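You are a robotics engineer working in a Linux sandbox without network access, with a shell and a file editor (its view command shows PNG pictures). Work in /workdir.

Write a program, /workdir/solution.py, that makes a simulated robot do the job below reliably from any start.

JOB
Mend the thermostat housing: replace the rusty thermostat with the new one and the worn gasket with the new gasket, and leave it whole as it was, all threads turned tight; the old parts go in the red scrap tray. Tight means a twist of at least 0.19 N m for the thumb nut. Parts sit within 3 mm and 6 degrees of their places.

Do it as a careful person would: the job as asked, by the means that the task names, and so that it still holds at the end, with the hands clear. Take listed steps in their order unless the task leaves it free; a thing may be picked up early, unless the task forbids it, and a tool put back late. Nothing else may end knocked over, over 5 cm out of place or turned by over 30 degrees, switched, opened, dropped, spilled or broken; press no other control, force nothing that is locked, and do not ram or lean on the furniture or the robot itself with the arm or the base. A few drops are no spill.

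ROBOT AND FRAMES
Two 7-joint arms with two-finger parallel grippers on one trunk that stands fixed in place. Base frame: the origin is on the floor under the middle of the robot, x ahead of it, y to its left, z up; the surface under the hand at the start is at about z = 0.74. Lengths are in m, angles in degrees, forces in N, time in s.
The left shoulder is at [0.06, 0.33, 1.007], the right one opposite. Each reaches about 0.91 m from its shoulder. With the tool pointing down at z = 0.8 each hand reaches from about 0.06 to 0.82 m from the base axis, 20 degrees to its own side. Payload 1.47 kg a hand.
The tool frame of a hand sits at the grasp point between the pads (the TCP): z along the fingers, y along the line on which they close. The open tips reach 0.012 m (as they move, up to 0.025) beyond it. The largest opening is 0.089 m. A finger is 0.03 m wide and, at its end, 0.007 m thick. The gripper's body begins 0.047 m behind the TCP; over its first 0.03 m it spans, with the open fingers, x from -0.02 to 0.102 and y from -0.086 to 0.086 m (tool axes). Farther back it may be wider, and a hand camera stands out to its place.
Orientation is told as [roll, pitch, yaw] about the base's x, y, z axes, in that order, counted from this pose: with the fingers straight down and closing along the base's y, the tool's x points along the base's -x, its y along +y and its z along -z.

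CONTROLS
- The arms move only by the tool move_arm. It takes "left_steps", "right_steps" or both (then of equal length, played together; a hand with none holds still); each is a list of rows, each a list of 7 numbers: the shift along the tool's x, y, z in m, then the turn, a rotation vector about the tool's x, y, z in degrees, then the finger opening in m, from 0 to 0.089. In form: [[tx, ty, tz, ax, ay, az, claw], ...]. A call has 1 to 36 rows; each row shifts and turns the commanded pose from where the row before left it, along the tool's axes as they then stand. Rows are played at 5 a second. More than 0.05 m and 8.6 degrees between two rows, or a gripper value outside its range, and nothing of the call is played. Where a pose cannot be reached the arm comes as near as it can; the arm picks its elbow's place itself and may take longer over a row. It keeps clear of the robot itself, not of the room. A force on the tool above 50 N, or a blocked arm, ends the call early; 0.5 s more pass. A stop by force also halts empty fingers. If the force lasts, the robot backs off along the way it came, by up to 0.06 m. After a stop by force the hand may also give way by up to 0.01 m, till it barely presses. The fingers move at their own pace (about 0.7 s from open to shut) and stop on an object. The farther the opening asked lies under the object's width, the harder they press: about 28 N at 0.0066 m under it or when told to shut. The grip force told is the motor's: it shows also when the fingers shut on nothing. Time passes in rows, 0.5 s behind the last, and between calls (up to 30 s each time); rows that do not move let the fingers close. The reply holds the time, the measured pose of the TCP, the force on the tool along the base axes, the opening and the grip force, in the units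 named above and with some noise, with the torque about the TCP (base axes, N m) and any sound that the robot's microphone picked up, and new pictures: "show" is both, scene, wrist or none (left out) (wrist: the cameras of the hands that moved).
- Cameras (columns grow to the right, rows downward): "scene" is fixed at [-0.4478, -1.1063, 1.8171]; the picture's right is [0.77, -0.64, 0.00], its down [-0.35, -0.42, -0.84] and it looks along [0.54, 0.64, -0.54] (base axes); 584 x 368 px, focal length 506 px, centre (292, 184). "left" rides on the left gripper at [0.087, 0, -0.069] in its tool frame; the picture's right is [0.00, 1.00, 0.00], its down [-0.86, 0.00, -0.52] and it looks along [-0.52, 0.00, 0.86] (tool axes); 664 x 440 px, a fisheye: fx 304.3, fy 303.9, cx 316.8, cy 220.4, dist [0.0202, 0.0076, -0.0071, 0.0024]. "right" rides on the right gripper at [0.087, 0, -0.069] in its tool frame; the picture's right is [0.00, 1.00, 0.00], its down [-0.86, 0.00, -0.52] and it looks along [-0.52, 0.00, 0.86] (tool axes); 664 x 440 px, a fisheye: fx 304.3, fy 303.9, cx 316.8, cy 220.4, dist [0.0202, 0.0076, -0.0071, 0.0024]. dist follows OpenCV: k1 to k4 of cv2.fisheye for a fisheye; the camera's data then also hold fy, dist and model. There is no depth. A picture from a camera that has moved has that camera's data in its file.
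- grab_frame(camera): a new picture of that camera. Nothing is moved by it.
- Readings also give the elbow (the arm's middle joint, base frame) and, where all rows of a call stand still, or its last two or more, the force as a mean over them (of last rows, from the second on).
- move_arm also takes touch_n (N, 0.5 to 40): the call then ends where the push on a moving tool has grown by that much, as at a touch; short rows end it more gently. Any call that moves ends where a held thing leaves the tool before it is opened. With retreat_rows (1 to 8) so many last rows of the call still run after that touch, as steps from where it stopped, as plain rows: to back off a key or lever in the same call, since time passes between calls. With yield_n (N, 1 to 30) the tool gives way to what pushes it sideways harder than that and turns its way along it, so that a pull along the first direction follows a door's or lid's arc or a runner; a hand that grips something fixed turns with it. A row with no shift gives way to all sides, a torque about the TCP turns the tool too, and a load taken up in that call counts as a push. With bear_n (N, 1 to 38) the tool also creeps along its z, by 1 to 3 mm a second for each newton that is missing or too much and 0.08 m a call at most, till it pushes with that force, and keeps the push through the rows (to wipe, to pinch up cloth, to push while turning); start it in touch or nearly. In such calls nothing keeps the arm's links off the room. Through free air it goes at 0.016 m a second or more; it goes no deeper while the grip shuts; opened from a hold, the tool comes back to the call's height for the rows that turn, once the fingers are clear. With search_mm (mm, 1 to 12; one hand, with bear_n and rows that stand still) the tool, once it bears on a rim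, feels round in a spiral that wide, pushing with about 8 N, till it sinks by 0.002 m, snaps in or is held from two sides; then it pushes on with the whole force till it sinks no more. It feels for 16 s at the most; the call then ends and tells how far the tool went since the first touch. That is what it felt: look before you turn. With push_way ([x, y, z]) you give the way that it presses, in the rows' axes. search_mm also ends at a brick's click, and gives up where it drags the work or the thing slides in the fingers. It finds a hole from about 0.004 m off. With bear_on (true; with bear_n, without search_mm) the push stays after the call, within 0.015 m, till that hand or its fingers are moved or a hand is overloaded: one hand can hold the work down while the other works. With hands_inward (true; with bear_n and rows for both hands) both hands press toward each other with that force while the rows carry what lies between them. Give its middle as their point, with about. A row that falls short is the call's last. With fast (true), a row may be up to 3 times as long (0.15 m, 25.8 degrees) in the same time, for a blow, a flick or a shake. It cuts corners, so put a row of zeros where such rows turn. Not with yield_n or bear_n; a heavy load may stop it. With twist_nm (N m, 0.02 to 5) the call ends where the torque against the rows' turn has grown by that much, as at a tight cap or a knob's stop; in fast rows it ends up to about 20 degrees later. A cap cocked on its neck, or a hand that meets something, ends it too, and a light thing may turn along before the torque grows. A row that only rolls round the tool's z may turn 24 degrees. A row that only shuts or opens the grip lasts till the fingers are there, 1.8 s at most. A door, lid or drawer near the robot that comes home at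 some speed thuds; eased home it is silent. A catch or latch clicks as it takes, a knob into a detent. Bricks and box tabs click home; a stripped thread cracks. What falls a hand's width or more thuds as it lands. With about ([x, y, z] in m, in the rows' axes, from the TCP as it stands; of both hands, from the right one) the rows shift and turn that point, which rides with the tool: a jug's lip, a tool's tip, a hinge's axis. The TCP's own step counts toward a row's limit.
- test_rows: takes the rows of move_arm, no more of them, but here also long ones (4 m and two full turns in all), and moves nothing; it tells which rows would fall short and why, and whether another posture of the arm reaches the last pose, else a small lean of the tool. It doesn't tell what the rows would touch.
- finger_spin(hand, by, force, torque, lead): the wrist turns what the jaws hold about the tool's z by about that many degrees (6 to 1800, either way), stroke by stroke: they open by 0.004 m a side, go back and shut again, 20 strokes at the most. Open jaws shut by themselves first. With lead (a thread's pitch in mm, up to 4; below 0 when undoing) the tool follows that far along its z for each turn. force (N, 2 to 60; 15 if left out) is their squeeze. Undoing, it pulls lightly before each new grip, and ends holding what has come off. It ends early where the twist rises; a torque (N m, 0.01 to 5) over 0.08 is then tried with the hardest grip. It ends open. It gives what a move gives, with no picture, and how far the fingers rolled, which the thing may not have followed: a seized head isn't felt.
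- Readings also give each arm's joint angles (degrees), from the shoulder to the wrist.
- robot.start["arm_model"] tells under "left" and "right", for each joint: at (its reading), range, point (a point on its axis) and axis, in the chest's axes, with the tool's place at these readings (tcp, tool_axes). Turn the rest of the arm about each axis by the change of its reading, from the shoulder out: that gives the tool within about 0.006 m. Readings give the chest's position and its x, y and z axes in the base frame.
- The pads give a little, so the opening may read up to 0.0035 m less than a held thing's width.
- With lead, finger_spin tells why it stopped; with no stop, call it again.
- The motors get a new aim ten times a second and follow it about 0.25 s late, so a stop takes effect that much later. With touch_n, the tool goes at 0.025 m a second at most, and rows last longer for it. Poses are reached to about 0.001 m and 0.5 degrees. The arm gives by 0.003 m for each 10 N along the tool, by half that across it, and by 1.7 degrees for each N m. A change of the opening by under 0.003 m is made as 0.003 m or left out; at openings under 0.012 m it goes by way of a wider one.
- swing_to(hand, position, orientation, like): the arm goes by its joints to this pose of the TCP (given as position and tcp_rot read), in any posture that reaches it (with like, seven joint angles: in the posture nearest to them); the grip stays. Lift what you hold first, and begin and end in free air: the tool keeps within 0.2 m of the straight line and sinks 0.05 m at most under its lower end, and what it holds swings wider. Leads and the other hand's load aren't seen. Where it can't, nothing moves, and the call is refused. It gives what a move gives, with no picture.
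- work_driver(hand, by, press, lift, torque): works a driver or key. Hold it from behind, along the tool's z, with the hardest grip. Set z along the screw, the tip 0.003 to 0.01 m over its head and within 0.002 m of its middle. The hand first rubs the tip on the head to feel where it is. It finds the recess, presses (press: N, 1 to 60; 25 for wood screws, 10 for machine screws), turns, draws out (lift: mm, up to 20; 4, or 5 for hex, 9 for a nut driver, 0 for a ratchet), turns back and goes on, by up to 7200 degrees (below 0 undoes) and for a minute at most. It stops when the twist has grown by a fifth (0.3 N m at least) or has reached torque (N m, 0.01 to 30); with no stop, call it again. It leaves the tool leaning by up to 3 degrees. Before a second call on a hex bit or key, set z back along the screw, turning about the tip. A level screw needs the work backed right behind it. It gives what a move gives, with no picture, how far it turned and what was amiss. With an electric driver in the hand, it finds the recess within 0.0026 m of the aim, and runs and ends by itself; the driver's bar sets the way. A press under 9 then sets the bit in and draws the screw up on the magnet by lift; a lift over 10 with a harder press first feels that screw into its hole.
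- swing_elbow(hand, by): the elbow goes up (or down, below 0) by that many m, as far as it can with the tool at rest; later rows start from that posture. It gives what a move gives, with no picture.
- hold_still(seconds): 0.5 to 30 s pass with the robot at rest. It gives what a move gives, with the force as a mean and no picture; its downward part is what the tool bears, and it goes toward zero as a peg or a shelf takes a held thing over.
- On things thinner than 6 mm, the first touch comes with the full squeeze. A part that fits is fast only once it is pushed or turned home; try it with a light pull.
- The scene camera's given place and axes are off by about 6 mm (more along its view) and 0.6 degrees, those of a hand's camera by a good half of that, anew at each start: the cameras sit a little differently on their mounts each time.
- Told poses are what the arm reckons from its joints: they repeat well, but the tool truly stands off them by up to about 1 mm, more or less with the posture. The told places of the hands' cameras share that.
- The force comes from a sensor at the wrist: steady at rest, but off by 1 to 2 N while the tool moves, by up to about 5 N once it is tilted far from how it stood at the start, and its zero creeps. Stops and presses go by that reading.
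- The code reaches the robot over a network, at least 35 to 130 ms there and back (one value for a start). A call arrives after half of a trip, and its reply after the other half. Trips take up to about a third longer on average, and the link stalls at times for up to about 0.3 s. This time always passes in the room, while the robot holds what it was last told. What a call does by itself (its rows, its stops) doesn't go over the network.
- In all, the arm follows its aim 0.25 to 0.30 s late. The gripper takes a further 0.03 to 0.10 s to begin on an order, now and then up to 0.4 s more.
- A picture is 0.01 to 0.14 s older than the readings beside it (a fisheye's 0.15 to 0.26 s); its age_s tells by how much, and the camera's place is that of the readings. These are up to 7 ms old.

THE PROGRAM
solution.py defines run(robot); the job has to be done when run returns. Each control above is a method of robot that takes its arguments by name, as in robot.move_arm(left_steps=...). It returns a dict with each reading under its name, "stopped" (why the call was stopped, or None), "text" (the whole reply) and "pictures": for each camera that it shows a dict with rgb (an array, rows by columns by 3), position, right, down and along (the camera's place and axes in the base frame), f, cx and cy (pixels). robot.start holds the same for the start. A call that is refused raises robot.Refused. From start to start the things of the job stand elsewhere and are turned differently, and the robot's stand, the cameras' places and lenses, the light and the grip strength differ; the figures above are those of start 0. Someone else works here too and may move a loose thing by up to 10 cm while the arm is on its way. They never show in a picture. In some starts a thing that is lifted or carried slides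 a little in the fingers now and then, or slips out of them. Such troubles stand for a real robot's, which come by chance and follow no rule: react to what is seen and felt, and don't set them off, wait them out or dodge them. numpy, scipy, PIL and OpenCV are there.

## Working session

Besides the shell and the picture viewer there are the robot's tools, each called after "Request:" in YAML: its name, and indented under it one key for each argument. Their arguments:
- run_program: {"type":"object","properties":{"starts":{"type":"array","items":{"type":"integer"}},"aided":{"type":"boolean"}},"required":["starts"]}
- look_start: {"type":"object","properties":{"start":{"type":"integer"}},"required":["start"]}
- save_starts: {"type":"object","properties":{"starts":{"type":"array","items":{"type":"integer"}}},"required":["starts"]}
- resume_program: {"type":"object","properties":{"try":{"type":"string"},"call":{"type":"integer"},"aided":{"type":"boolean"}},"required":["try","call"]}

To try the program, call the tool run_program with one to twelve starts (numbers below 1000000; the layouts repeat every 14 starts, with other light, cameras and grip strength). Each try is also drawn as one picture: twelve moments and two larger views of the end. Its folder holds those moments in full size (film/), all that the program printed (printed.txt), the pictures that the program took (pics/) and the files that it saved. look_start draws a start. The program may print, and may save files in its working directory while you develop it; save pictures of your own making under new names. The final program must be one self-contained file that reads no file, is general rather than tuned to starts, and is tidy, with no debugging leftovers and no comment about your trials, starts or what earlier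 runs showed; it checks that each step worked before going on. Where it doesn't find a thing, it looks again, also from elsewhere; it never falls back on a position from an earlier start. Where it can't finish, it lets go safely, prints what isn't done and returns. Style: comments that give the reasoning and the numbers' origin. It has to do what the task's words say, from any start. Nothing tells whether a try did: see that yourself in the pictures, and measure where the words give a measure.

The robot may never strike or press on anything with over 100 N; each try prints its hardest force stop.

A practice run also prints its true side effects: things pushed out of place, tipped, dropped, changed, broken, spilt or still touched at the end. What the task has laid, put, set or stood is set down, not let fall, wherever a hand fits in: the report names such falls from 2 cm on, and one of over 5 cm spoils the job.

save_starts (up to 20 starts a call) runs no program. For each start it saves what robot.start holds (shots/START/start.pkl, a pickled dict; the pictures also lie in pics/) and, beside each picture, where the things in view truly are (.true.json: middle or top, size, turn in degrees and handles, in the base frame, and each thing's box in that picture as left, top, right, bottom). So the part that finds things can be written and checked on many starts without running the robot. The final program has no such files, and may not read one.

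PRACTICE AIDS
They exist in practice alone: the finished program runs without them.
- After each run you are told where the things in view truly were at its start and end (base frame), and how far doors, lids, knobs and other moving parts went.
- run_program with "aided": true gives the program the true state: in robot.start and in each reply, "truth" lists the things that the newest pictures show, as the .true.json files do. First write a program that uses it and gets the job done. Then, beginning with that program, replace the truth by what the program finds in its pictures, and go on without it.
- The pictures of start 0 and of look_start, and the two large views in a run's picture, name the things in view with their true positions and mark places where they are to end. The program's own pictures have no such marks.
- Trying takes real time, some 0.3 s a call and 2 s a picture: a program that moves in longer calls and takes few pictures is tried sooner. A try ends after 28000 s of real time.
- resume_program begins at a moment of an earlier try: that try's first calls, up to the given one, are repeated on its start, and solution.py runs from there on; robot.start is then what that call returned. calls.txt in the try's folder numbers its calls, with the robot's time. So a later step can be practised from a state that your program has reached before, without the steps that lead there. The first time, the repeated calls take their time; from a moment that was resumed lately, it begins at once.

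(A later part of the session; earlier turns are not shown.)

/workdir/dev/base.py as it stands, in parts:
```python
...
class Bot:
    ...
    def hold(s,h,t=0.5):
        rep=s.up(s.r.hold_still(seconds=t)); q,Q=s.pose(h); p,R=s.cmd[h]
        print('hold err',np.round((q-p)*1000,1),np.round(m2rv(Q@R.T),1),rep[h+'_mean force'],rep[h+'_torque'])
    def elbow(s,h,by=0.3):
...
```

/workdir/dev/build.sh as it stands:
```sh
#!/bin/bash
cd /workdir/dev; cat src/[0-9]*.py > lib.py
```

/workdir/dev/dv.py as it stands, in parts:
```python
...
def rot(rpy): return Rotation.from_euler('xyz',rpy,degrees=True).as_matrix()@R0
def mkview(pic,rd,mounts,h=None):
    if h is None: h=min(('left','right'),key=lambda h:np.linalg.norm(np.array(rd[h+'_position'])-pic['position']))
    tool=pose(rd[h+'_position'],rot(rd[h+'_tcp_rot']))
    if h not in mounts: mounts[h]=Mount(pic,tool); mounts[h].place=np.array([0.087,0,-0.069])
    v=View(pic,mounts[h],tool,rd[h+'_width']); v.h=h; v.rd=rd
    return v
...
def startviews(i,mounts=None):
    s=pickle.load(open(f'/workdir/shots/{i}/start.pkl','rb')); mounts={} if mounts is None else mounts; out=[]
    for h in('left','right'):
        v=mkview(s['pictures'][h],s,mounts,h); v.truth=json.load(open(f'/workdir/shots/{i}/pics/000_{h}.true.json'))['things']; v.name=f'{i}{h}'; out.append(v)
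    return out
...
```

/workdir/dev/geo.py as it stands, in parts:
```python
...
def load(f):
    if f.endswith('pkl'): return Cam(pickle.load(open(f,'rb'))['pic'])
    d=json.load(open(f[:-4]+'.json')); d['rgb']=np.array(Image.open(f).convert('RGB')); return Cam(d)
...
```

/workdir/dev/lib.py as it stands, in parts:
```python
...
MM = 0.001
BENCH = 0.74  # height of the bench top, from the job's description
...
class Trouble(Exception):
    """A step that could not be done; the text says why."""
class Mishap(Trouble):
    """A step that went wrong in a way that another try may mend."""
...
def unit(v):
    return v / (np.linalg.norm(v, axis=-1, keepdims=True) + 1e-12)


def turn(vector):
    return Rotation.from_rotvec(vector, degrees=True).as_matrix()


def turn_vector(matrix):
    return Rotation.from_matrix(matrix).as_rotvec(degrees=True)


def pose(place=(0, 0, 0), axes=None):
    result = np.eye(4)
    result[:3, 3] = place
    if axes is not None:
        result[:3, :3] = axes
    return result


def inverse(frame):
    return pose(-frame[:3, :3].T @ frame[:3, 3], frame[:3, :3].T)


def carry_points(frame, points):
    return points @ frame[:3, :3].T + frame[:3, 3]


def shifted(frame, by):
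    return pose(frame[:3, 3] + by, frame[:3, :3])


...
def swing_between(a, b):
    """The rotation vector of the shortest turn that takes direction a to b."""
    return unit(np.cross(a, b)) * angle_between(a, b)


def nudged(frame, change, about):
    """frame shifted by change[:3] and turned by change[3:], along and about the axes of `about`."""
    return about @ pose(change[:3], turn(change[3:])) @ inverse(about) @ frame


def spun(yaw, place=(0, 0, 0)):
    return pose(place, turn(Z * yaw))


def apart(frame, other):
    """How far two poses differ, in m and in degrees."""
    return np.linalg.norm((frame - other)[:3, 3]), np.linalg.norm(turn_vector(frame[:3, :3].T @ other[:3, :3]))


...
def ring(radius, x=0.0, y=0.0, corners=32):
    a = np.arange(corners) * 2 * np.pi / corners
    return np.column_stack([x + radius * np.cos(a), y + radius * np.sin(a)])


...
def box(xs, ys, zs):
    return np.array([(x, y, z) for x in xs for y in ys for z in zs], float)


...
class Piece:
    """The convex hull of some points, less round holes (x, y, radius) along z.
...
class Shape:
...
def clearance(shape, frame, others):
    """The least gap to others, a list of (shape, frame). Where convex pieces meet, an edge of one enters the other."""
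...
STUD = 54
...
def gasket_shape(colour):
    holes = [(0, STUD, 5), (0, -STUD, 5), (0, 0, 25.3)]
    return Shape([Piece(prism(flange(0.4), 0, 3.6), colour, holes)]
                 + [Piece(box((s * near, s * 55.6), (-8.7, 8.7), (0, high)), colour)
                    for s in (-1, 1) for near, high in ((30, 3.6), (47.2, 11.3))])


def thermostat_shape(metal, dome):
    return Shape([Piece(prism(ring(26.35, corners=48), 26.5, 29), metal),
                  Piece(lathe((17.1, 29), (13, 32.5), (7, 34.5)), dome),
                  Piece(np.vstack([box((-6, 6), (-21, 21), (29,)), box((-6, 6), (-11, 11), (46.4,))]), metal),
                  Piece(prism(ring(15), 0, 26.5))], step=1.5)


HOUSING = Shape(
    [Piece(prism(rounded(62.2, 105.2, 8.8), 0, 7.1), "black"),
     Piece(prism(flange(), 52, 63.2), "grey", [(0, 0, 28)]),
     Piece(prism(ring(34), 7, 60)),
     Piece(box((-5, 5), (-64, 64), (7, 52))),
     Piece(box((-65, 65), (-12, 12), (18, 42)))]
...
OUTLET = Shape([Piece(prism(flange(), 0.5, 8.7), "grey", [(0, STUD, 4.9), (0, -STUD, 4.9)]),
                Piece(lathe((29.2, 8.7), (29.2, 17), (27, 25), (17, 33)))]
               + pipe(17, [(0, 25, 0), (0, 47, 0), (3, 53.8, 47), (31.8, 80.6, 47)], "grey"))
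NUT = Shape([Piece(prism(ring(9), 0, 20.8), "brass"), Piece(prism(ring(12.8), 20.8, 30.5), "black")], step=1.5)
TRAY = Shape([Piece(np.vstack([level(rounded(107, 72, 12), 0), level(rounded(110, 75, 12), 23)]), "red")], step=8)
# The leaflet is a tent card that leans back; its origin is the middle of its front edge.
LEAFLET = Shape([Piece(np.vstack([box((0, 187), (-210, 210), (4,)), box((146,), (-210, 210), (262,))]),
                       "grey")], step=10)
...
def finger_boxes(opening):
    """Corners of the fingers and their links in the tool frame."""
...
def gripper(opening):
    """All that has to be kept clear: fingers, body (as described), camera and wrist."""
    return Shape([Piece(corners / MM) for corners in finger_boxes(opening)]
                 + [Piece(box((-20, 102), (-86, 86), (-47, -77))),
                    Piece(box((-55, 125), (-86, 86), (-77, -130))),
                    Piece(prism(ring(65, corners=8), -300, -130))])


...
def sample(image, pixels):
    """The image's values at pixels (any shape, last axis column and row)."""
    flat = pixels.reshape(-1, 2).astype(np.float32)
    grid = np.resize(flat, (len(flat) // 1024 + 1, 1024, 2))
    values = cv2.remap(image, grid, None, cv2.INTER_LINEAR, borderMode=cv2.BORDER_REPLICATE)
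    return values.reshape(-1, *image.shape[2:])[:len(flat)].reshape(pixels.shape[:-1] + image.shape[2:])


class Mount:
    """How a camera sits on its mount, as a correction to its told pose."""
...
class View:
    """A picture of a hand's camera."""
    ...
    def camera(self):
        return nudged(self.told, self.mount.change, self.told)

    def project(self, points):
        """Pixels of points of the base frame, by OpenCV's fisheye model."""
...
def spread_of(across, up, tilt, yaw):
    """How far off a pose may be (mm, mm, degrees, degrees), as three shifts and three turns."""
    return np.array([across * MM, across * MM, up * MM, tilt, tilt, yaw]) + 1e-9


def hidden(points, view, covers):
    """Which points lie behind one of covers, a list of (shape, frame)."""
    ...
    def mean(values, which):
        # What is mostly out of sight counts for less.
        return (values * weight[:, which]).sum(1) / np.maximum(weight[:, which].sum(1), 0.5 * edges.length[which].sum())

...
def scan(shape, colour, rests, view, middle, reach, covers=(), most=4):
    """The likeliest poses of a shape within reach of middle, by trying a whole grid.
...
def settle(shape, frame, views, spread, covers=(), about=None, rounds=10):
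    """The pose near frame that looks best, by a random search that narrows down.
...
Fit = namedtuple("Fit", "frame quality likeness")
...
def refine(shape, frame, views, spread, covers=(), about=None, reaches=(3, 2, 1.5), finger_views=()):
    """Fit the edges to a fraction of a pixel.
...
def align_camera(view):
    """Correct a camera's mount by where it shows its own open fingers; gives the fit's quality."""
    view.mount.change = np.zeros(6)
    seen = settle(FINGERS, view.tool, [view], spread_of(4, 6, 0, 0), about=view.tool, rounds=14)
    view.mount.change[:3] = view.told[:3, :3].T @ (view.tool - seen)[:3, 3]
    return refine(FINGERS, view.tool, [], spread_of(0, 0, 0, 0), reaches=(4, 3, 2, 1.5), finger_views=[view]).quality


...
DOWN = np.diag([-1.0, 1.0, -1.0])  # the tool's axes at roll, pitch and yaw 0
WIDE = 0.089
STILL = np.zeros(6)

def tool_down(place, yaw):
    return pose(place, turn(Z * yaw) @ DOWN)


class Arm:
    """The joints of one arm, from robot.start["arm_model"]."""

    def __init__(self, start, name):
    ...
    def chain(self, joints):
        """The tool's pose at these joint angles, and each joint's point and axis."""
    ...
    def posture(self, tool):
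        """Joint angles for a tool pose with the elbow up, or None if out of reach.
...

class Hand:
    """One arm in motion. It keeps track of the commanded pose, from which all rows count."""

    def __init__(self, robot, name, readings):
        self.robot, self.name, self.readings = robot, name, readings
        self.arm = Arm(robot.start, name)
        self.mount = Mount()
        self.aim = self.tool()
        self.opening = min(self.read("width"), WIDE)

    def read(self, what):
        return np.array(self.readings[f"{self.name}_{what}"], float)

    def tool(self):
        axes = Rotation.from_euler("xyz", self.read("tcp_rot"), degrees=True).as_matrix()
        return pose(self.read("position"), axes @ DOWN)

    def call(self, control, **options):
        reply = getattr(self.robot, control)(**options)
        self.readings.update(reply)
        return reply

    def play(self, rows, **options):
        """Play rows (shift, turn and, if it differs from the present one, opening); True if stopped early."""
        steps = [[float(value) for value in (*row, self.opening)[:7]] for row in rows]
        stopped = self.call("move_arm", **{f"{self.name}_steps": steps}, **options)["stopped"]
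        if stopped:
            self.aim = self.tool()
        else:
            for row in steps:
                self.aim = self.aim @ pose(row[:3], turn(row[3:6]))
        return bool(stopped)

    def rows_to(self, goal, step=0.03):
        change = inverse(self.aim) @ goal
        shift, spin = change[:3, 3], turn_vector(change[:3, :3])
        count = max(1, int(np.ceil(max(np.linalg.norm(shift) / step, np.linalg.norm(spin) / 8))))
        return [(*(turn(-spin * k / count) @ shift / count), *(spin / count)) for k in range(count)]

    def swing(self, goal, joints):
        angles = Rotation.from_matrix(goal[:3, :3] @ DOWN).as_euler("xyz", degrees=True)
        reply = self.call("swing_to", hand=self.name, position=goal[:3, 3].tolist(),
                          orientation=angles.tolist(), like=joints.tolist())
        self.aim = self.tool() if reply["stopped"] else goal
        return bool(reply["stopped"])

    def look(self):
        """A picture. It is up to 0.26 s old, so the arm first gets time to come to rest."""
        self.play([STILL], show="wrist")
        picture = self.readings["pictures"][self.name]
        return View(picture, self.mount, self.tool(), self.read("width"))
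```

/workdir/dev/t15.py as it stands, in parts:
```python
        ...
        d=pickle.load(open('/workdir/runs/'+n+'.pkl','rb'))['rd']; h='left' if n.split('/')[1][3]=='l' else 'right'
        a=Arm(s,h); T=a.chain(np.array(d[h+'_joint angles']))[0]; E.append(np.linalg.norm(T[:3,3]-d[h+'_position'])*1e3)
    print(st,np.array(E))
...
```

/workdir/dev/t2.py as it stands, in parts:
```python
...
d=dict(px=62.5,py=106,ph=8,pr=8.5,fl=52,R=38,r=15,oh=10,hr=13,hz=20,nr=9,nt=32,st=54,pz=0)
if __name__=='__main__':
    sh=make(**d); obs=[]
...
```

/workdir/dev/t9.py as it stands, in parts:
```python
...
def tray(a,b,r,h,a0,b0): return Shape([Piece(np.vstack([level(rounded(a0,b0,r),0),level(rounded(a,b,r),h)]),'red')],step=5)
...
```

```bash
cd /workdir/dev && python3 - <<'E'
s=open('src/30_hand.py').read()
head=s[:s.index('class Hand:')]
head=head.replace('''def tool_down(place, yaw):
    return pose(place, turn(Z * yaw) @ DOWN)
''','''def tool_down(place, yaw):
    return pose(place, turn(Z * yaw) @ DOWN)


def backed(tool, by):
    return shifted(tool, -by * tool[:3, 2])
''')
head+='''class Hand:
    """One arm in motion. It keeps track of the commanded pose, from which all rows count."""

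    def __init__(self, robot, name, readings):
        self.robot, self.name, self.readings = robot, name, readings
        self.arm = Arm(robot.start, name)
        self.mount = Mount(robot.start["pictures"][name], self.tool())
        self.aim = self.tool()
        self.opening = WIDE
        self.part = self.grip = self.held = None  # what it holds, how, and its pose in the tool's frame
        self.housing = None  # where this arm reckons the housing to be; the arms differ by up to 1 mm

    def read(self, what):
        return np.array(self.readings[f"{self.name}_{what}"], float)

    def tool(self):
        axes = Rotation.from_euler("xyz", self.read("tcp_rot"), degrees=True).as_matrix()
        return pose(self.read("position"), axes @ DOWN)

    def call(self, control, **options):
        """Any control; True if it was stopped early. It keeps up with where a held part is."""
        reply = getattr(self.robot, control)(**options)
        self.readings.update(reply)
        if reply["stopped"]:
            self.aim = self.tool()
        if self.part:
            self.part.frame = self.tool() @ self.held
            if not self.gripping():
                part, self.part, self.aim = self.part, None, self.tool()
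                part.lose()
                raise Mishap("it slipped out of the fingers")
        return bool(reply["stopped"])

    def gripping(self):
        """The pads give by up to 3.5 mm; empty jaws go on to the opening asked."""
        return abs(self.read("width") - self.grip.width) < 5 * MM

    def play(self, rows, **options):
        """Play rows (shift, turn and, if it differs from the present one, opening); True if stopped early."""
        steps = [[float(value) for value in (*row, self.opening)[:7]] for row in rows]
        for first in range(0, len(steps), 36):
            for row in steps[first:first + 36]:
                self.aim = self.aim @ pose(row[:3], turn(row[3:6]))
            if self.call("move_arm", **{f"{self.name}_steps": steps[first:first + 36]}, **options):
                return True
        return False

    def set_opening(self, opening):
        if opening != self.opening:
            self.opening = opening
            self.play([STILL])

    def rows_to(self, goal, step=0.02):
        change = inverse(self.aim) @ goal
        shift, spin = change[:3, 3], turn_vector(change[:3, :3])
        count = max(1, int(np.ceil(max(np.linalg.norm(shift) / step, np.linalg.norm(spin) / 8))))
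        return [(*(turn(-spin * k / count) @ shift / count), *(spin / count)) for k in range(count)]

    def go(self, goal):
        if self.play(self.rows_to(goal)):
            raise Mishap("the hand met something")

    def feel(self, by, step, touch):
        """Shift in rows of `step` until the push has grown by `touch` N; True at a touch."""
        return self.play(self.rows_to(shifted(self.aim, by), step), touch_n=touch)

    def home_in(self, goal):
        """Take out the last millimetre. The joints stick and slip, so 70 % is corrected at a time."""
        self.play(self.rows_to(goal) + [STILL])
        for _ in range(3):
            tool = self.tool()
            miss, spin = (goal - tool)[:3, 3], turn_vector(goal[:3, :3] @ tool[:3, :3].T)
            if np.linalg.norm(miss[:2]) < 0.3 * MM and np.linalg.norm(spin) < 0.3:
                break
            self.play(self.rows_to(nudged(self.aim, 0.7 * np.r_[miss, spin], pose(tool[:3, 3]))) + [STILL])

    def swing(self, goal, joints):
        angles = Rotation.from_matrix(goal[:3, :3] @ DOWN).as_euler("xyz", degrees=True)
        stopped = self.call("swing_to", hand=self.name, position=goal[:3, 3].tolist(),
                            orientation=angles.tolist(), like=joints.tolist())
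        if stopped:
            raise Mishap("the arm was stopped on its way")
        self.aim = goal

    def roll_room(self, way):
        """How far the tool can roll (way 1 screws in, -1 out) before the last joint nears its stop."""
        joints = self.read("joint angles")
        tool, _, axes = self.arm.chain(joints)
        return self.arm.range[6, 1] - 17 - way * np.sign(axes[6] @ tool[:3, 2]) * joints[6]

    def look(self):
        """A picture. It is up to 0.26 s old, so the arm first gets time to come to rest."""
        self.play([STILL], show="wrist")
        return self.view(self.read("width"))

    def view(self, opening):
        return View(self.readings["pictures"][self.name], self.mount, self.tool(), opening)


def roll_rows(angle, pitch=0.0):
    """Rows that roll the tool, at most 24 degrees each, and follow a thread."""
    count = max(1, int(np.ceil(abs(angle) / 24)))
    return [(0, 0, pitch * angle / count / 360, 0, 0, angle / count)] * count
'''
open('src/30_hand.py','w').write(head)
s=open('src/15_models.py').read()
s=s.replace('''# The leaflet is''','''TRAY_WALLS = Shape([Piece(box((s * 107, s * 110), (-75, 75), (0, 24))) for s in (-1, 1)]
                   + [Piece(box((-110, 110), (s * 72, s * 75), (0, 24))) for s in (-1, 1)])
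# The leaflet is''')
open('src/15_models.py','w').write(s)
E
cat > src/35_parts.py <<'E'


# ---------------------------------------------------------------------------
# The things of the job
# ---------------------------------------------------------------------------

# tool is the TCP's pose in the part's frame. Only a square grip can fit a part into
# the housing; the leaning ones reach farther.
Grip = namedtuple("Grip", "tool width opening square")


def grip(point, yaw, depth, width, opening, lean=0, aside=0):
    """The pads press at a point of the part, which lies `depth` beyond the TCP (all in mm)."""
    axes = turn(Z * yaw) @ DOWN @ turn(Y * lean)
    return Grip(pose((point - axes @ (aside, 0, depth)) * MM, axes), width * MM, opening * MM, lean == 0)


class Thing:
    """Something to be found on the bench.

    Turns about z in steps of `period` degrees leave it as it was. A search tries
    yaws in steps of `stride` and accepts a fit that scores at least `bar`."""

    def __init__(self, name, shape, colour, period, stride, spread, bar, body=None):
        self.name, self.shape, self.colour, self.spread, self.bar = name, shape, colour, spread, bar
        self.body = body or shape
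        self.turns = [spun(yaw) for yaw in range(0, 360, period)]
        self.rests = [spun(yaw) for yaw in range(0, period, stride)]
        self.frame = None  # its pose, as long as that is known
        self.last = None  # the place where it was known to be before

    def lose(self):
        self.frame, self.last = None, self.frame[:3, 3]

    def middle(self):
        return carry_points(self.frame, self.shape.middle)

    def alike(self, frame):
        return [frame @ spin for spin in self.turns]


# seat is a part's pose in the housing's frame. Sinking into it, the part first
# needs to be on the mark when it is `mouth` above.

class Nut(Thing):
    grips = [grip((0, 0, 27), 0, 16, 25.7, 34, lean) for lean in (0, 20, -20)]
    mouth = 8 * MM

    def __init__(self, side):
        super().__init__(f"{'left' if side > 0 else 'right'} thumb nut", NUT, "black", 15, 15,
                         spread_of(2, 0.3, 0, 0), 0.45)
        self.seat = pose(np.array([0, side * STUD, 78]) * MM)
        self.threaded = self.tight = True


class Outlet(Thing):
    grips = [grip((3, 0, 50), yaw, 15, 33.9, 52, lean) for lean in (0, 20, -20) for yaw in (0, 180)]
    seat, mouth = pose(Z * 68 * MM), 18 * MM

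    def __init__(self):
        super().__init__("water outlet", OUTLET, "grey", 360, 10, spread_of(4, 0.3, 0, 5), 0.4)


class Gasket(Thing):
    # It is held by a tab, best with the camera over the ring. Leaning fingers take the
    # tab with their lower corner, which would otherwise meet the bench.
    grips = [grip((-51.5, 0, 6), yaw, 20 - abs(lean) / 8, 17.8, 34, lean, 2 * (yaw - 90) / 90 - 0.4 * lean)
             for lean in (0, 12, -12, 24, -24) for yaw in (180, 0)]
    seat, mouth = pose(Z * 64 * MM), 22 * MM

    def __init__(self, name, colour):
        super().__init__(name, gasket_shape(colour), colour, 180, 10, spread_of(5, 6, 8, 6), 0.6)
        # It often lies with one side on something else.
        self.rests = [shifted(rest, Z * 6 * MM) for rest in self.rests]


class Thermostat(Thing):
    grips = [grip((0, 0, 42), 90, 18 - abs(lean) / 10, 11.9, 28, lean) for lean in (0, 10, -10, 20, -20)]
    seat, mouth = pose(Z * 34 * MM), 4 * MM

    def __init__(self, name, metal, dome):
        super().__init__(name, thermostat_shape(metal, dome), dome, 180, 30, spread_of(3, 0.3, 0, 20), 0.55)
E
cat > src/40_bench.py <<'E'


# ---------------------------------------------------------------------------
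# What is known of the bench
# ---------------------------------------------------------------------------

CELL = 0.01


def score(fit):
    return np.sqrt(fit.quality * fit.likeness)


class Bench:
    """Where the things of the job are, and where the bench top is bare."""

    def __init__(self):
        self.housing = Thing("housing", HOUSING, "black", 180, 8, spread_of(8, 0, 0, 5), 0.4)
        self.leaflet = Thing("leaflet", LEAFLET, "grey", 360, 8, spread_of(20, 0, 0, 5), 0.5)
        self.leaflet.rests = [spun(yaw) for yaw in range(-60, 61, 8)]  # it faces the robot
        self.tray = Thing("scrap tray", TRAY, "red", 180, 8, spread_of(8, 0, 0, 5), 0.6, TRAY_WALLS)
        self.nuts, self.outlet = [Nut(1), Nut(-1)], Outlet()
        self.old_gasket, self.new_gasket = Gasket("worn gasket", "rust"), Gasket("new gasket", "blue")
        self.old_thermostat = Thermostat("rusty thermostat", "rust", "rust")
        self.new_thermostat = Thermostat("new thermostat", "grey", "brass")
        self.things = [self.housing, self.leaflet, self.tray, *self.nuts, self.outlet,
                       self.old_gasket, self.new_gasket, self.old_thermostat, self.new_thermostat]
        # A map of all that the arms reach: 1 is bare, 0 is taken, 0.5 has not been seen.
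        xs, ys = np.meshgrid(np.arange(0.15, 1.05, CELL), np.arange(-0.9, 0.9, CELL), indexing="ij")
        self.cells = np.stack([xs, ys, np.full_like(xs, BENCH)], -1)
        self.bare = np.full(xs.shape, 0.5)

    def others(self, *but):
        return [(thing.body, thing.frame) for thing in self.things if thing.frame is not None and thing not in but]

    def cell_of(self, points):
        index = np.round((points - self.cells[0, 0])[..., :2] / CELL).astype(np.int32)
        return np.clip(index, 0, np.array(self.bare.shape, np.int32) - 1)

    def note(self, view):
        """Enter a picture in the map. Far off, low things hide too much behind them."""
        pixels = view.project(self.cells)
        sight = view.camera()[:3, 3] - self.cells
        seen = (sample(view.clear, pixels) > 0.99) & (unit(sight)[..., 2] > 0.5)
        seen[seen] = ~hidden(self.cells[seen], view, self.others())
        self.bare[seen] = sample(view.colours["bench"], pixels)[seen]

    def clutter_under(self, points):
        return 1 - self.bare[tuple(self.cell_of(points).T)].mean()

    def room_for(self, part):
        """For each cell, the gap that the part would have all round if it stood there."""
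        free = (self.bare > 0.7).astype(np.uint8)
        for shape, frame in self.others(part):
            cv2.fillConvexPoly(free, cv2.convexHull(self.cell_of(carry_points(frame, shape.points))[:, ::-1].copy()), 0)
        radius = np.linalg.norm(part.shape.points[:, :2], axis=1).max()
        return (cv2.distanceTransform(free, cv2.DIST_L2, 5) - 1) * CELL - radius

    def spots(self, part, near):
        """Bare places for a part, the nearest first; a gap of 5 cm for the fingers is worth a detour."""
        room = self.room_for(part)
        cost = np.linalg.norm((self.cells - near)[..., :2], axis=-1) + 4 * np.maximum(0.05 - room, 0)
        cost[room < 0.012] = np.inf
        while np.isfinite(cost.min()):
            spot = self.cells[np.unravel_index(cost.argmin(), cost.shape)]
            cost[np.linalg.norm(self.cells - spot, axis=-1) < 0.03] = np.inf
            yield spot

    def best_fit(self, thing, frames, views, spread, about=None):
        covers = self.others(thing)
        fits = [refine(thing.shape, frame, views, spread, covers, about) for frame in frames]
        return max(fits, key=score, default=Fit(None, 0, 0))

    def search(self, thing, views, middle=(0.6, 0), reach=0.7):
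        """Look for a thing all over the pictures; True if it was found."""
        covers = self.others(thing)
        frames = [settle(thing.shape, frame, [view], thing.spread, covers) for view in views
                  for frame in scan(thing.shape, thing.colour, thing.rests, view, middle, reach, covers)]
        fit = self.best_fit(thing, frames, views, thing.spread)
        if score(fit) >= thing.bar:
            thing.frame = fit.frame
        return score(fit) >= thing.bar

    def track(self, thing, view, spread=None, about=None):
        """Find a thing again at or near its known pose; True if it is there."""
        spread = thing.spread if spread is None else spread
        rough = settle(thing.shape, thing.frame, [view], spread, self.others(thing), about)
        fit = self.best_fit(thing, [thing.frame, rough], [view], spread, about)
        if score(fit) >= 0.8 * thing.bar:
            thing.frame = fit.frame
        return score(fit) >= 0.8 * thing.bar

    def confirm(self, thing, view):
        """Check a loose thing in a fresh picture. Someone may have moved it by up to 10 cm."""
        if not (self.track(thing, view) or self.search(thing, [view], thing.middle(), 0.14)):
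            thing.lose()
            raise Mishap(f"the {thing.name} is not where it was")

    def seat_of(self, part):
        return self.housing.frame @ part.seat

    def seated(self, part):
        """In its place, to a little less than the job's 3 mm and 6 degrees."""
        if part.frame is None:
            return False
        misses = [apart(part.frame, seat) for seat in part.alike(self.seat_of(part))]
        return any(shift < 2.5 * MM and (angle < 4 or isinstance(part, Nut)) for shift, angle in misses)

    def off_housing(self, part):
        return part.frame is not None and HOUSING.gap(
            carry_points(inverse(self.housing.frame) @ part.frame, part.shape.wire)) > 5 * MM

    def in_tray(self, part):
        if part.frame is None or self.tray.frame is None:
            return False
        points = carry_points(inverse(self.tray.frame) @ part.frame, part.shape.points)
        return np.all(np.abs(points[:, :2]) < (0.112, 0.077)) and points[:, 2].min() < 0.012
E
cat > src/45_moves.py <<'E'


# ---------------------------------------------------------------------------
# Getting about: which hand, which grip, which way
# ---------------------------------------------------------------------------

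HOVER = 0.055  # the hand looks from this far off; a carried part then clears the 32 mm high clutter
OVERHEAD = 1.08  # at this height of the TCP the hand clears the leaflet, the tallest thing

Way = namedtuple("Way", "hand grip source goal")


class Mover:
    """Moves one hand at a time, while the other waits at its side."""

    def __init__(self, robot):
        self.robot, self.bench = robot, Bench()
        readings = dict(robot.start)
        self.hands = [Hand(robot, name, readings) for name in ("left", "right")]
        self.hand = self.hands[0]

    def gap_at(self, tool, opening, floor, part=None, held=None):
        """The least gap of the gripper, and of a part that it holds, to the known things and to a level floor."""
        bodies = [(gripper(opening), tool)] + ([] if held is None else [(part.shape, tool @ held)])
        others = self.bench.others(part)
        return min(min(clearance(shape, frame, others), carry_points(frame, shape.points)[:, 2].min() - floor)
                   for shape, frame in bodies)

    def strain(self, hand, tools):
        """How awkward a short path is for an arm; inf if it is out of reach or needs the wrist rewound."""
        postures = [hand.arm.posture(tool) for tool in tools]
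        if any(joints is None for joints in postures) or np.ptp(postures, axis=0).max() > 40:
            return np.inf
        joints = np.array(postures)
        return (max(np.abs(joints[:, 6]).max() - 145, 0) / 15 + max(60 - joints[:, 3].min(), 0) / 10
                + np.abs(joints[0] - hand.read("joint angles")).max() / 200)

    def effort(self, hand, grip, part, frame):
        """The cost of taking or leaving a part at a pose; inf if that cannot be done."""
        tool = frame @ grip.tool
        cost = self.strain(hand, [tool, backed(tool, HOVER), shifted(tool, Z * HOVER)])
        if cost == np.inf or self.gap_at(tool, grip.opening, BENCH, part) < 0.3 * MM:
            return np.inf
        # Things that are not part of the job show only as taken cells under the fingertips.
        tips = carry_points(tool, np.vstack(finger_boxes(grip.opening)[::4]))
        return cost + 3 * self.bench.clutter_under(tips) * (tips[:, 2].min() < BENCH + 0.035)

    def easiest(self, hand, grip, part, frames):
        costs = [self.effort(hand, grip, part, frame) for frame in frames]
        return frames[np.argmin(costs)] if min(costs, default=np.inf) < np.inf else None

    def plan(self, part, frame, places, square=False):
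        """A hand and a grip that take a part from frame to the first of places that they can.

        Each place is a list of poses that serve equally well."""
        hands = sorted(self.hands, key=lambda hand: hand is not self.hand)
        starts = [(hand, grip, self.easiest(hand, grip, part, part.alike(frame)))
                  for grip in part.grips if grip.square or not square for hand in hands]
        starts = [start for start in starts if start[2] is not None]
        for goals in places if starts else []:
            for hand, grip, source in starts:
                goal = self.easiest(hand, grip, part, goals)
                if goal is not None:
                    return Way(hand, grip, source, goal)
        return None

    def raised(self, tool, height):
        """A pose at that height over tool, drawn in toward the shoulder as far as the reach asks."""
        inward = unit((self.hand.arm.shoulder - tool[:3, 3]) * (1, 1, 0))
        poses = [shifted(tool, Z * max(height - tool[2, 3], 0) + inward * by) for by in np.arange(0, 0.2, 0.02)]
        return next((above for above in poses if self.hand.arm.posture(above) is not None), tool)

    def passable(self, postures):
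        """Whether swings through these postures keep 1 cm from all things, or as much as the two ends do."""
        hand = self.hand

        def gap(joints):
            opening = hand.grip.opening if hand.part else hand.opening
            return self.gap_at(hand.arm.chain(joints)[0], opening, BENCH + 0.032, hand.part,
                               hand.held if hand.part else None)

        least = min(0.012, gap(postures[0]), gap(postures[-1])) - 2 * MM
        return all(gap(a + (b - a) * share) > least for a, b in zip(postures, postures[1:])
                   for share in np.linspace(0, 1, int(np.abs(b - a).max() / 2.5) + 3)[1:])

    def travel(self, goal):
        """Swing to a pose by the lowest clear route: what slips then has not far to fall."""
        hand = self.hand
        routes = [[goal]]
        for height in np.arange(min(hand.aim[2, 3], goal[2, 3]) + 0.03, OVERHEAD + 0.06, 0.03):
            first, last = self.raised(hand.aim, height), self.raised(goal, height)
            routes += [[last, goal], [first, goal], [first, last, goal]]
        for route in routes:
            postures = [hand.arm.posture(tool) for tool in route]
            if all(joints is not None for joints in postures) and self.passable([hand.read("joint angles")] + postures):
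                for tool, joints in zip(route, postures):
                    hand.swing(tool, joints)
                return
        raise Mishap("there is no clear way for the hand")

    def park(self):
        side = self.hand.arm.side
        self.travel(tool_down((0.30, 0.46 * side, OVERHEAD), 90 * side))

    def use(self, hand):
        if hand is not self.hand:
            self.park()
            self.hand = hand

    def look(self):
        view = self.hand.look()
        self.bench.note(view)
        return view

    def viewpoint(self, hand, point, distance, sides):
        """A pose with the fingers pointing at a point, leaning outward no more than the reach asks.

        sides are the yaws to choose from; at 0 the camera is toward the shoulder."""
        out = unit((point - hand.arm.shoulder) * (1, 1, 0))
        heading = np.degrees(np.arctan2(out[1], out[0]))
        for lean in (0, 12, 24, 36, 48):
            for side in sides:
                axes = turn(np.cross(out, Z) * lean) @ turn(Z * (heading + side)) @ DOWN
                tool = backed(pose(point, axes), distance)
                if hand.arm.posture(tool) is not None and self.gap_at(tool, WIDE, BENCH + 0.032) > 0.015:
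                    return tool
        return None
E
cat > src/50_job.py <<'E'


# ---------------------------------------------------------------------------
# Handling parts
# ---------------------------------------------------------------------------

PITCH = 1.25 * MM
# Where a part that missed is tried next, in mm from where it was seen to belong.
OFFSETS = [(0, 0), (0, 0), *ring(0.9, corners=4), *ring(1.7, corners=6)]


class Mechanic(Mover):
    def study_housing(self):
        """Fix the housing's pose and this hand's camera together, from two opposite sides."""
        hand, bench = self.hand, self.bench
        hand.set_opening(WIDE)
        views, finger_views = [], []
        for side in (1, -1):
            tool = self.viewpoint(hand, bench.housing.frame[:3, 3] + Z * 0.06, 0.16, side * np.array([90, 60, 120, 30]))
            if tool is not None:
                self.travel(tool)
                views.append(self.look())
                finger_views.append(hand.view(None))
        covers, spread = bench.others(bench.housing), spread_of(4, 0.5, 0.1, 1)
        rough = settle(HOUSING, bench.housing.frame, views, spread, covers)
        fit = refine(HOUSING, rough, views, spread, covers, finger_views=finger_views)
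        if score(fit) < bench.housing.bar:
            raise Trouble("the housing does not look as it should from near by")
        self.place_housing(fit.frame)
        hand.housing = fit.frame
        return views

    def place_housing(self, frame):
        """A better pose for the housing carries the parts in it along."""
        bench = self.bench
        for part in bench.things[3:]:
            if bench.seated(part) and part is not self.hand.part:
                part.frame = frame @ inverse(bench.housing.frame) @ part.frame
        bench.housing.frame = frame

    def take_over(self, hand):
        self.use(hand)
        if hand.housing is None:
            self.study_housing()
        self.place_housing(hand.housing)

    def find(self, thing):
        """Look for a thing from ever farther off where it was last."""
        grid = [np.array([x, y, BENCH]) for x in (0.4, 0.62) for y in (-0.5, -0.25, 0, 0.25, 0.5)]
        last = grid[2] if thing.last is None else np.array([*thing.last[:2], BENCH])
        grid.sort(key=lambda point: np.linalg.norm(point - last))
        stations = [] if thing.last is None else [(last, 0.24, (side, side * 1.5, side / 2)) for side in (90, -90)]
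        for point, distance, sides in stations + [(point, OVERHEAD - BENCH, (30, -30)) for point in grid]:
            hands = sorted(self.hands, key=lambda hand: np.linalg.norm(point - hand.arm.shoulder) - 0.1 * (hand is self.hand))
            tool = self.viewpoint(hands[0], point, distance, sides)
            if tool is not None:
                self.use(hands[0])
                self.hand.set_opening(WIDE)
                self.travel(tool)
                if self.bench.search(thing, [self.look()], point, 0.4):
                    return
        raise Trouble(f"the {thing.name} is nowhere to be seen")

    def pick(self, part, way):
        self.take_over(way.hand)
        hand, bench, grip = self.hand, self.bench, way.grip
        part.frame = way.source
        hand.set_opening(grip.opening)
        self.travel(backed(way.source @ grip.tool, HOVER))
        bench.confirm(part, self.look())
        shift, angle = apart(part.frame, way.source)
        if shift > 0.015 or angle > 15:
            raise Mishap("it has been moved")
        tool = part.frame @ grip.tool
        hand.home_in(backed(tool, HOVER))
        down = tool[:3, 2]
        if hand.feel(down * (HOVER - 0.01), 5 * MM, 5) or hand.feel(down * 0.01, 2 * MM, 3):
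            if np.linalg.norm((hand.tool() - tool)[:3, 3]) > 3 * MM:
                raise Mishap("something is in the way of the fingers")
        hand.grip = grip
        hand.set_opening(grip.width - 0.01)  # this far under its width, a part gets the full squeeze
        if not hand.gripping():
            raise Mishap("the fingers missed it")
        if isinstance(part, Nut) and part.threaded:
            self.unscrew(part)
        hand.part, hand.held = part, inverse(grip.tool)
        if not bench.off_housing(part):
            # Straight up and off the studs, 86 mm high.
            rise = max(BENCH + 0.105 - part.frame[2, 3], 0.02)
        else:
            rise = HOVER
        if hand.feel(Z * rise, 4 * MM, 15):
            raise Mishap("it is caught on something")

    def check_hold(self, view):
        """See how the part sits in the fingers now. It can slide and swing in the plane of the pads."""
        hand = self.hand
        pads = hand.tool() @ pose(Z * 0.017)
        spread = np.array([2 * MM, 0.5 * MM, 2 * MM, 1, 4, 0 if isinstance(hand.part, Nut) else 1]) + 1e-9
        if not (self.bench.track(hand.part, view, spread, pads) or self.bench.track(hand.part, view, 4 * spread, pads)):
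            raise Mishap("it sits badly in the fingers")
        hand.held = inverse(hand.tool()) @ hand.part.frame

    def tool_for(self, frame, height):
        return shifted(frame, Z * height) @ inverse(self.hand.held)

    def let_go(self):
        hand = self.hand
        hand.part = None
        hand.set_opening(hand.grip.opening)
        hand.feel(-hand.aim[:3, 2] * HOVER, 5 * MM, 8)

    def set_down(self, part, goal, base=None):
        """Stand the held part at goal, on the bench or in a base that may have been moved meanwhile."""
        hand, bench = self.hand, self.bench
        for _ in range(3):
            self.travel(self.tool_for(goal, HOVER))
            view = self.look()
            self.check_hold(view)
            if not base:
                break
            before = base.frame
            bench.confirm(base, view)
            base.frame = min(base.alike(base.frame), key=lambda frame: apart(frame, before)[1])
            goal = base.frame @ inverse(before) @ goal
            if apart(base.frame, before)[0] < 0.01:
                break
        hand.go(self.tool_for(goal, HOVER))
        if not hand.feel(-Z * (HOVER - 0.008), 5 * MM, 5):
            hand.feel(-Z * 0.014, 1.5 * MM, 2.5)
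        if part.frame[2, 3] - goal[2, 3] > 6 * MM:
            hand.feel(Z * 0.04, 5 * MM, 15)
            bench.bare[tuple(bench.cell_of(goal[:3, 3]))] = 0
            raise Mishap("something lies where it was to go")
        self.let_go()
        part.frame = pose((*part.frame[:2, 3], goal[2, 3]), goal[:3, :3])
        bench.confirm(part, self.look())

    def line_up(self, part, goal, offset):
        """Hold the part just over its way in, judging part and housing by the same picture."""
        hand, bench = self.hand, self.bench
        seat = inverse(bench.housing.frame) @ goal
        view = self.look()
        self.check_hold(view)
        housing = bench.best_fit(bench.housing, [hand.housing], [view], spread_of(0.3, 0.1, 0, 0.1)).frame
        goal = shifted(housing @ seat, np.array([*offset, 0]) * MM)
        hand.home_in(self.tool_for(goal, part.mouth + 4 * MM))
        return goal

    def approach(self, part, goal):
        """Bring the held part over the studs, then straight down to just over its way in."""
        self.travel(self.tool_for(goal, BENCH + 0.11 - goal[2, 3]))
        self.check_hold(self.look())
        self.hand.go(self.tool_for(goal, BENCH + 0.11 - goal[2, 3]))
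        self.hand.feel((self.tool_for(goal, part.mouth + 5 * MM) - self.hand.aim)[:3, 3], 4 * MM, 4)

    def insert(self, part, goal):
        hand = self.hand
        self.approach(part, goal)
        for offset in OFFSETS:
            self.line_up(part, goal, offset)
            hand.feel(-Z * (part.mouth + 8 * MM), 1.2 * MM, 3)
            if part.frame[2, 3] - goal[2, 3] < 2 * MM:
                self.let_go()
                part.frame = goal
                self.bench.confirm(part, self.look())
                return
            hand.go(shifted(hand.aim, Z * (goal[2, 3] + part.mouth + 5 * MM - part.frame[2, 3])))
        raise Mishap("it does not go in")

    # -- the thumb nuts --

    def over_stud(self, nut):
        """The pose for turning a nut: so high that the gripper's body passes over the spout."""
        axes = self.hand.aim[:3, :3]
        return pose(self.bench.seat_of(nut)[:3, 3] + Z * 48.5 * MM, turn(swing_between(axes[:, 2], -Z)) @ axes)

    def regrip(self, nut, way, squeeze):
        """Open, wind the wrist back for a whole stroke and take the nut again; gives the force at rest."""
        hand = self.hand
        hand.set_opening(hand.grip.opening)
        lift = 5 * MM
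        hand.play(hand.rows_to(backed(self.over_stud(nut), lift)) + roll_rows(-way * hand.roll_room(-way))
                  + [(0, 0, lift, 0, 0, 0), STILL, STILL])
        unloaded = hand.read("mean force")[2]
        hand.set_opening(hand.grip.width - squeeze)
        if not hand.gripping():
            raise Trouble(f"the {nut.name} is not on its stud")
        return unloaded

    def holds_on(self, rows, unloaded):
        """Play rows, then pull by 3 mm. A thread answers with 4 to 10 N, a free nut with its weight."""
        hand = self.hand
        hand.play(rows + [(0, 0, -3 * MM, 0, 0, 0), STILL, STILL, STILL])
        return unloaded - hand.read("mean force")[2] > 2

    def unscrew(self, nut):
        hand = self.hand
        nut.tight = False
        # The thread is some 7 turns long, and a stroke nearly one.
        for _ in range(14):
            unloaded = self.regrip(nut, -1, 0.01)
            if not self.holds_on(roll_rows(-hand.roll_room(-1), PITCH), unloaded):
                nut.threaded = False
                return
            hand.play([(0, 0, 3 * MM, 0, 0, 0)])
        raise Trouble(f"the {nut.name} does not come off")

    def screw_on(self, nut, goal):
        hand = self.hand
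        # It arrives with the wrist wound back, so that the first stroke is a long one.
        goal = max((frame for frame in nut.alike(goal) if self.strain(hand, [self.tool_for(frame, 0.03)]) < np.inf),
                   key=lambda frame: self.tightening_room(self.tool_for(frame, 0.03)))
        self.approach(nut, goal)
        for offset in OFFSETS:
            aim = self.line_up(nut, goal, offset)
            hand.play([STILL, STILL])
            unloaded = hand.read("mean force")[2]
            hand.feel(-Z * 10 * MM, MM, 3)
            rows, tool = [], shifted(hand.aim, -Z * 1.5 * MM)
            # The turn is about the stud, even if the nut sits a little askew in the fingers.
            step = inverse(tool) @ nudged(tool, np.array([0, 0, -PITCH * 8 / 360, 0, 0, -8]), pose(aim[:3, 3]))
            rows = hand.rows_to(tool) + [(*step[:3, 3], *turn_vector(step[:3, :3]))] * 29
            if self.holds_on(rows + [(0, 0, -1.5 * MM, 0, 0, 0)], unloaded):
                hand.play([(0, 0, 3 * MM, 0, 0, 0)])
                hand.part, nut.threaded = None, True
                return self.run_down(nut)
            hand.go(shifted(hand.aim, Z * 4 * MM))
            hand.play(roll_rows(-232))
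            hand.go(self.tool_for(goal, nut.mouth + 5 * MM))
        raise Mishap("its thread does not catch")

    def tightening_room(self, tool):
        joints = self.hand.arm.posture(tool)
        tool, _, axes = self.hand.arm.chain(joints)
        return -abs(np.sign(axes[6] @ tool[:3, 2]) * joints[6] + 140)

    def run_down(self, nut):
        hand = self.hand
        for _ in range(14):
            self.regrip(nut, 1, 3 * MM)
            if hand.play(roll_rows(hand.roll_room(1), PITCH), twist_nm=0.2):
                break
        else:
            raise Trouble(f"the {nut.name} does not come down")
        nut.frame = self.bench.seat_of(nut)
        self.tighten(nut)
        self.let_go()

    def tighten(self, nut):
        hand = self.hand
        self.regrip(nut, 1, 0.01)
        for _ in range(30):
            hand.play(roll_rows(4) + [STILL, STILL])
            if hand.read("torque")[2] > 0.29:
                nut.tight = True
                return
        raise Trouble(f"the {nut.name} does not get tight")


# ---------------------------------------------------------------------------
# The job
# ---------------------------------------------------------------------------

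class Job(Mechanic):
    def survey(self):
        bench, views = self.bench, []
        for hand in self.hands:
            align_camera(hand.view(None))
            views.append(hand.view(WIDE))
        wanted = [bench.leaflet, bench.housing, bench.tray, bench.new_gasket, bench.new_thermostat]
        for thing in wanted:
            if bench.search(thing, views) and thing is bench.housing:
                self.note_parts(views)
        for view in views:
            bench.note(view)
        self.hand = self.hands[1]
        for thing in wanted:
            if thing.frame is None:
                self.find(thing)
                if thing is bench.housing:
                    self.note_parts([self.look()])
        self.take_over(self.hands[0])

    def note_parts(self, views):
        """The housing is the same both ways round; its outlet's spout tells which is the front."""
        bench = self.bench
        seats = [frame @ bench.outlet.seat for frame in bench.housing.alike(bench.housing.frame)]
        fit = bench.best_fit(bench.outlet, seats, views, spread_of(2, 0, 0, 1))
        bench.housing.frame = min(bench.housing.alike(bench.housing.frame), key=lambda frame: apart(frame, fit.frame)[1])
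        for part in (*bench.nuts, bench.outlet, bench.old_gasket, bench.old_thermostat):
            part.frame = bench.seat_of(part)

    def bench_places(self, part, near):
        return ([spun(yaw, spot) for yaw in range(0, 360, 15)] for spot in self.bench.spots(part, near))

    def bring(self, part, places, put, done, square=False):
        """Take a part to one of places() and put it there, until done(part).

        Where no hand can do it in one go, the part is set down on the way and taken anew."""
        for _ in range(10):
            try:
                for thing in (part, self.bench.tray):
                    if thing.frame is None:
                        self.find(thing)
                if done(part):
                    return
                way = self.plan(part, part.frame, places(), square)
                stop = way or self.plan(part, part.frame, (
                    [frame for frame in frames if self.plan(part, frame, places(), square)]
                    for frames in self.bench_places(part, self.bench.housing.middle())))
                if not stop:
                    raise Trouble(f"the {part.name} is out of reach")
                self.pick(part, stop)
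                if way:
                    put(part, way.goal)
                else:
                    self.set_down(part, stop.goal)
            except Mishap as mishap:
                print(f"{part.name}: {mishap}; trying again")
                self.free_hand()
        if not done(part):
            raise Trouble(f"the {part.name} could not be brought to its place")

    def free_hand(self):
        """After a mishap: set down what is held, or else draw the open fingers back."""
        hand = self.hand
        for _ in range(3):
            if not hand.part:
                break
            part = hand.part
            goals = (self.easiest(hand, hand.grip, part, frames) for frames in self.bench_places(part, part.middle()))
            try:
                return self.set_down(part, next(goal for goal in goals if goal is not None))
            except Mishap:
                pass
        if hand.grip and self.gap_at(hand.tool(), hand.grip.opening, BENCH + 0.032) < 0.01:
            self.let_go()

    def lay_aside(self, part):
        self.bring(part, lambda: self.bench_places(part, part.middle()), self.set_down, self.bench.off_housing)

    def scrap(self, part):
        bench = self.bench

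        def places():
            # The gasket goes to one end of the tray, which leaves the other to the thermostat.
            xs, ys, stride = ((-28, 28), (-7, 0, 7), 90) if isinstance(part, Gasket) else ((-70, 70), (-30, 0, 30), 30)
            frames = [bench.tray.frame @ spun(yaw, np.array([x, y, 4]) * MM)
                      for x in xs for y in ys for yaw in range(0, 360, stride)]
            return [[frame for frame in frames if clearance(part.shape, frame, bench.others(part)) > 5 * MM]]

        self.bring(part, places, lambda part, goal: self.set_down(part, goal, bench.tray), bench.in_tray)

    def install(self, part):
        bench = self.bench
        self.bring(part, lambda: [part.alike(bench.seat_of(part))],
                   self.screw_on if isinstance(part, Nut) else self.insert, bench.seated, square=True)

    def mend(self):
        bench = self.bench
        self.survey()
        for part in (*bench.nuts, bench.outlet):
            self.lay_aside(part)
        for part in (bench.old_gasket, bench.old_thermostat):
            self.scrap(part)
        for part in (bench.new_thermostat, bench.new_gasket, bench.outlet, *bench.nuts):
            self.install(part)
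        self.park()
E
./build.sh; python3 -c "
import time; t=time.time()
import lib; print(time.time()-t); t=time.time(); b=lib.Bench(); print(time.time()-t)
for g in lib.Gasket.grips: print((g.tool[:3,3]*1e3).round(1), round(lib.carry_points(g.tool,lib.gripper(g.opening).points)[:,2].min()*1e3,1))
for g in lib.Thermostat.grips+lib.Nut.grips+lib.Outlet.grips: print((g.tool[:3,3]*1e3).round(1), round(lib.carry_points(g.tool,lib.gripper(g.opening).points)[:,2].min()*1e3,1))
"
```

```text
0.4148538112640381
0.0865335464477539
[-53.5   0.   26. ] 1.9
[-53.5   0.   26. ] 1.9
[-52.6   0.   24.7] -2.0
[-54.3   0.   25.5] -1.1
[-54.3   0.   25.5] -1.1
[-52.6   0.   24.7] -2.0
[-51.5  -0.   24.6] -3.5
[-55.2   0.   26.2] -1.8
[-55.2   0.   26.2] -1.8
[-51.5   0.   24.6] -3.5
[ 0.  0. 60.] 35.5
[ 0.   3.  58.7] 32.0
[-0.  -3.  58.7] 32.0
[ 0.   5.5 57. ] 28.9
[-0.  -5.5 57. ] 28.9
[ 0.  0. 43.] 18.9
[ 5.5  0.  42. ] 14.3
[-5.5  0.  42. ] 14.3
[ 3.  0. 65.] 43.4
[ 3.  0. 65.] 43.4
[ 8.1  0.  64.1] 38.6
[-2.1  0.  64.1] 38.6
[-2.1  0.  64.1] 38.6
[ 8.1 -0.  64.1] 38.6
```

```bash
cd /workdir/dev && python3 - <<'E'
def sub(f,a,b):
    s=open(f).read(); assert a in s,(f,a); open(f,'w').write(s.replace(a,b,1))
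sub('src/35_parts.py','''    return Grip(pose((point - axes @ (aside, 0, depth)) * MM, axes), width * MM, opening * MM, lean == 0)
''','''    tool = pose((point - axes @ (aside, 0, depth)) * MM, axes)
    # The lowest corner of a finger stays 1.8 mm over the part's underside.
    lowest = carry_points(tool, finger_boxes(width * MM)[0])[:, 2].min()
    return Grip(shifted(tool, Z * max(1.8 * MM - lowest, 0)), width * MM, opening * MM, lean == 0)
''')
sub('src/35_parts.py',"grip((-51.5, 0, 6), yaw, 20 - abs(lean) / 8, 17.8, 34, lean, 2 * (yaw - 90) / 90 - 0.4 * lean)","grip((-51.5, 0, 6), yaw, 20, 17.8, 34, lean, -9 * np.sign(lean))")
E
./build.sh; cat > fake.py <<'E'
from dv import *
import lib,traceback
class Fake:
    Refused=ValueError
    def __init__(s,i): s.start=pickle.load(open(f'/workdir/shots/{i}/start.pkl','rb'))
LOG=[]
def setread(h,tool,q=None):
    if q is None:
        q=h.arm.posture(tool)
        if q is None: LOG.append('   !! no posture %s'%tool[:3,3].round(3)); q=h.read('joint angles')
    h.readings[h.name+'_position']=tool[:3,3].copy(); h.readings[h.name+'_tcp_rot']=Rotation.from_matrix(tool[:3,:3]@DOWN).as_euler('xyz',degrees=True); h.readings[h.name+'_joint angles']=q
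    h.readings[h.name+'_mean force']=np.zeros(3); h.readings[h.name+'_torque']=np.array([0,0,.3]); h.readings[h.name+'_width']=h.opening
def call(h,control,**o):
    if control=='swing_to':
        setread(h,pose(o['position'],rot(o['orientation'])),np.array(o['like'])); LOG.append('   swing %s %s J7 %.0f J4 %.0f'%(h.name,np.round(o['position'],3),o['like'][6],o['like'][3]))
    else: setread(h,h.aim)
    if h.part: h.part.frame=h.tool()@h.held
    return 'twist_nm' in o
def patch():
    Hand.call=call; Hand.gripping=lambda h:True; Hand.look=lambda h:None
    Mover.look=lambda s:None; Bench.track=lambda *a,**k:True
    Bench.best_fit=lambda s,t,f,*a,**k:Fit(f[0],1,1)
    def study(s):
        for side in(1,-1):
            t=s.viewpoint(s.hand,s.bench.housing.frame[:3,3]+Z*.06,.16,side*np.array([90,60,120,30]))
            if t is None: LOG.append('   !! no viewpoint')
            else: s.hand.opening=WIDE; s.travel(t)
        s.hand.housing=s.bench.housing.frame
    Mechanic.study_housing=study
    def holds(s,rows,u): s.hand.play(rows); return s.hand.part is not None
    Mechanic.holds_on=holds
def surveyed(i):
    f=f'/tmp/sv{i}.pkl'; job=Job(Fake(i))
    try: fr,job.bench.bare=pickle.load(open(f,'rb'))
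    except FileNotFoundError:
        job.take_over=lambda h:None; job.survey(); del job.take_over; fr=[t.frame for t in job.bench.things]; pickle.dump((fr,job.bench.bare),open(f,'wb'))
    for t,x in zip(job.bench.things,fr): t.frame=x
    return job
if __name__=='__main__':
    jobs={int(i):surveyed(int(i)) for i in sys.argv[2:]}; patch()
    op=Mechanic.pick
    def pick(s,part,way):
        LOG.append(' %s: %s grip %d from %s to %s'%(part.name,way.hand.name,[g is way.grip for g in part.grips].index(True),way.source[:3,3].round(3),way.goal[:3,3].round(3))); return op(s,part,way)
    Mechanic.pick=pick
    for i,job in jobs.items():
        LOG.clear(); t0=time.time()
        def sv(): job.hand=job.hands[1]; job.take_over(job.hands[0])
        job.survey=sv
        try: job.mend(); r='ok'
        except Exception as e: r=repr(e) if isinstance(e,Trouble) else traceback.format_exc()
        print('start',i,r,'%.1fs'%(time.time()-t0),'swings',sum('swing' in l for l in LOG))
        for l in LOG:
            if sys.argv[1]=='2' or '!!' in l or (sys.argv[1]=='1' and 'swing' not in l): print(l)
E
python3 fake.py 2 0
```

```text
start 0 ok 3.7s swings 29
   swing right [ 0.3  -0.46  1.08] J7 -118 J4 133
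   swing left [0.64 0.12 0.96] J7 -90 J4 76
   swing left [0.64 0.12 0.96] J7 90 J4 76
 water outlet: left grip 0 from [0.64 0.12 0.81] to [0.45 0.12 0.74]
   swing left [0.65 0.12 0.96] J7 -160 J4 75
   swing left [0.65 0.12 0.93] J7 -160 J4 79
   swing left [0.45 0.12 0.86] J7 134 J4 131
 worn gasket: left grip 0 from [0.64 0.12 0.8 ] to [0.58 0.39 0.74]
   swing left [0.45 0.12 0.88] J7 134 J4 130
   swing left [0.59 0.12 0.89] J7 22 J4 99
   swing left [0.54 0.37 0.86] J7 25 J4 125
   swing left [0.54 0.37 0.83] J7 25 J4 126
 rusty thermostat: left grip 0 from [0.64 0.12 0.77] to [0.51 0.46 0.74]
   swing left [0.54 0.37 0.88] J7 25 J4 123
   swing left [0.64 0.12 0.89] J7 110 J4 84
   swing left [0.64 0.12 0.92] J7 110 J4 81
   swing left [0.51 0.46 0.92] J7 13 J4 123
   swing left [0.51 0.46 0.86] J7 13 J4 127
 new thermostat: left grip 0 from [ 0.44 -0.06  0.74] to [0.64 0.12 0.77]
   swing left [ 0.44 -0.06  0.85] J7 43 J4 109
   swing left [0.64 0.12 0.94] J7 -70 J4 78
   swing left [0.64 0.12 0.91] J7 -70 J4 82
 new gasket: right grip 0 from [ 0.48 -0.34  0.75] to [0.64 0.12 0.8 ]
   swing left [0.3  0.46 1.08] J7 -118 J4 133
   swing right [0.62 0.1  0.96] J7 90 J4 67
   swing right [0.62 0.1  0.96] J7 -90 J4 67
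   swing right [ 0.51 -0.39  0.83] J7 -131 J4 129
   swing right [ 0.51 -0.39  0.86] J7 -130 J4 128
   swing right [0.59 0.12 0.88] J7 40 J4 51
 water outlet: left grip 0 from [0.45 0.12 0.74] to [0.64 0.12 0.81]
   swing right [ 0.3  -0.46  1.08] J7 -118 J4 133
   swing left [0.45 0.12 0.86] J7 134 J4 131
   swing left [0.45 0.12 0.89] J7 134 J4 129
   swing left [0.65 0.12 0.92] J7 -160 J4 80
   swing left [0.3  0.46 1.08] J7 -118 J4 133
```

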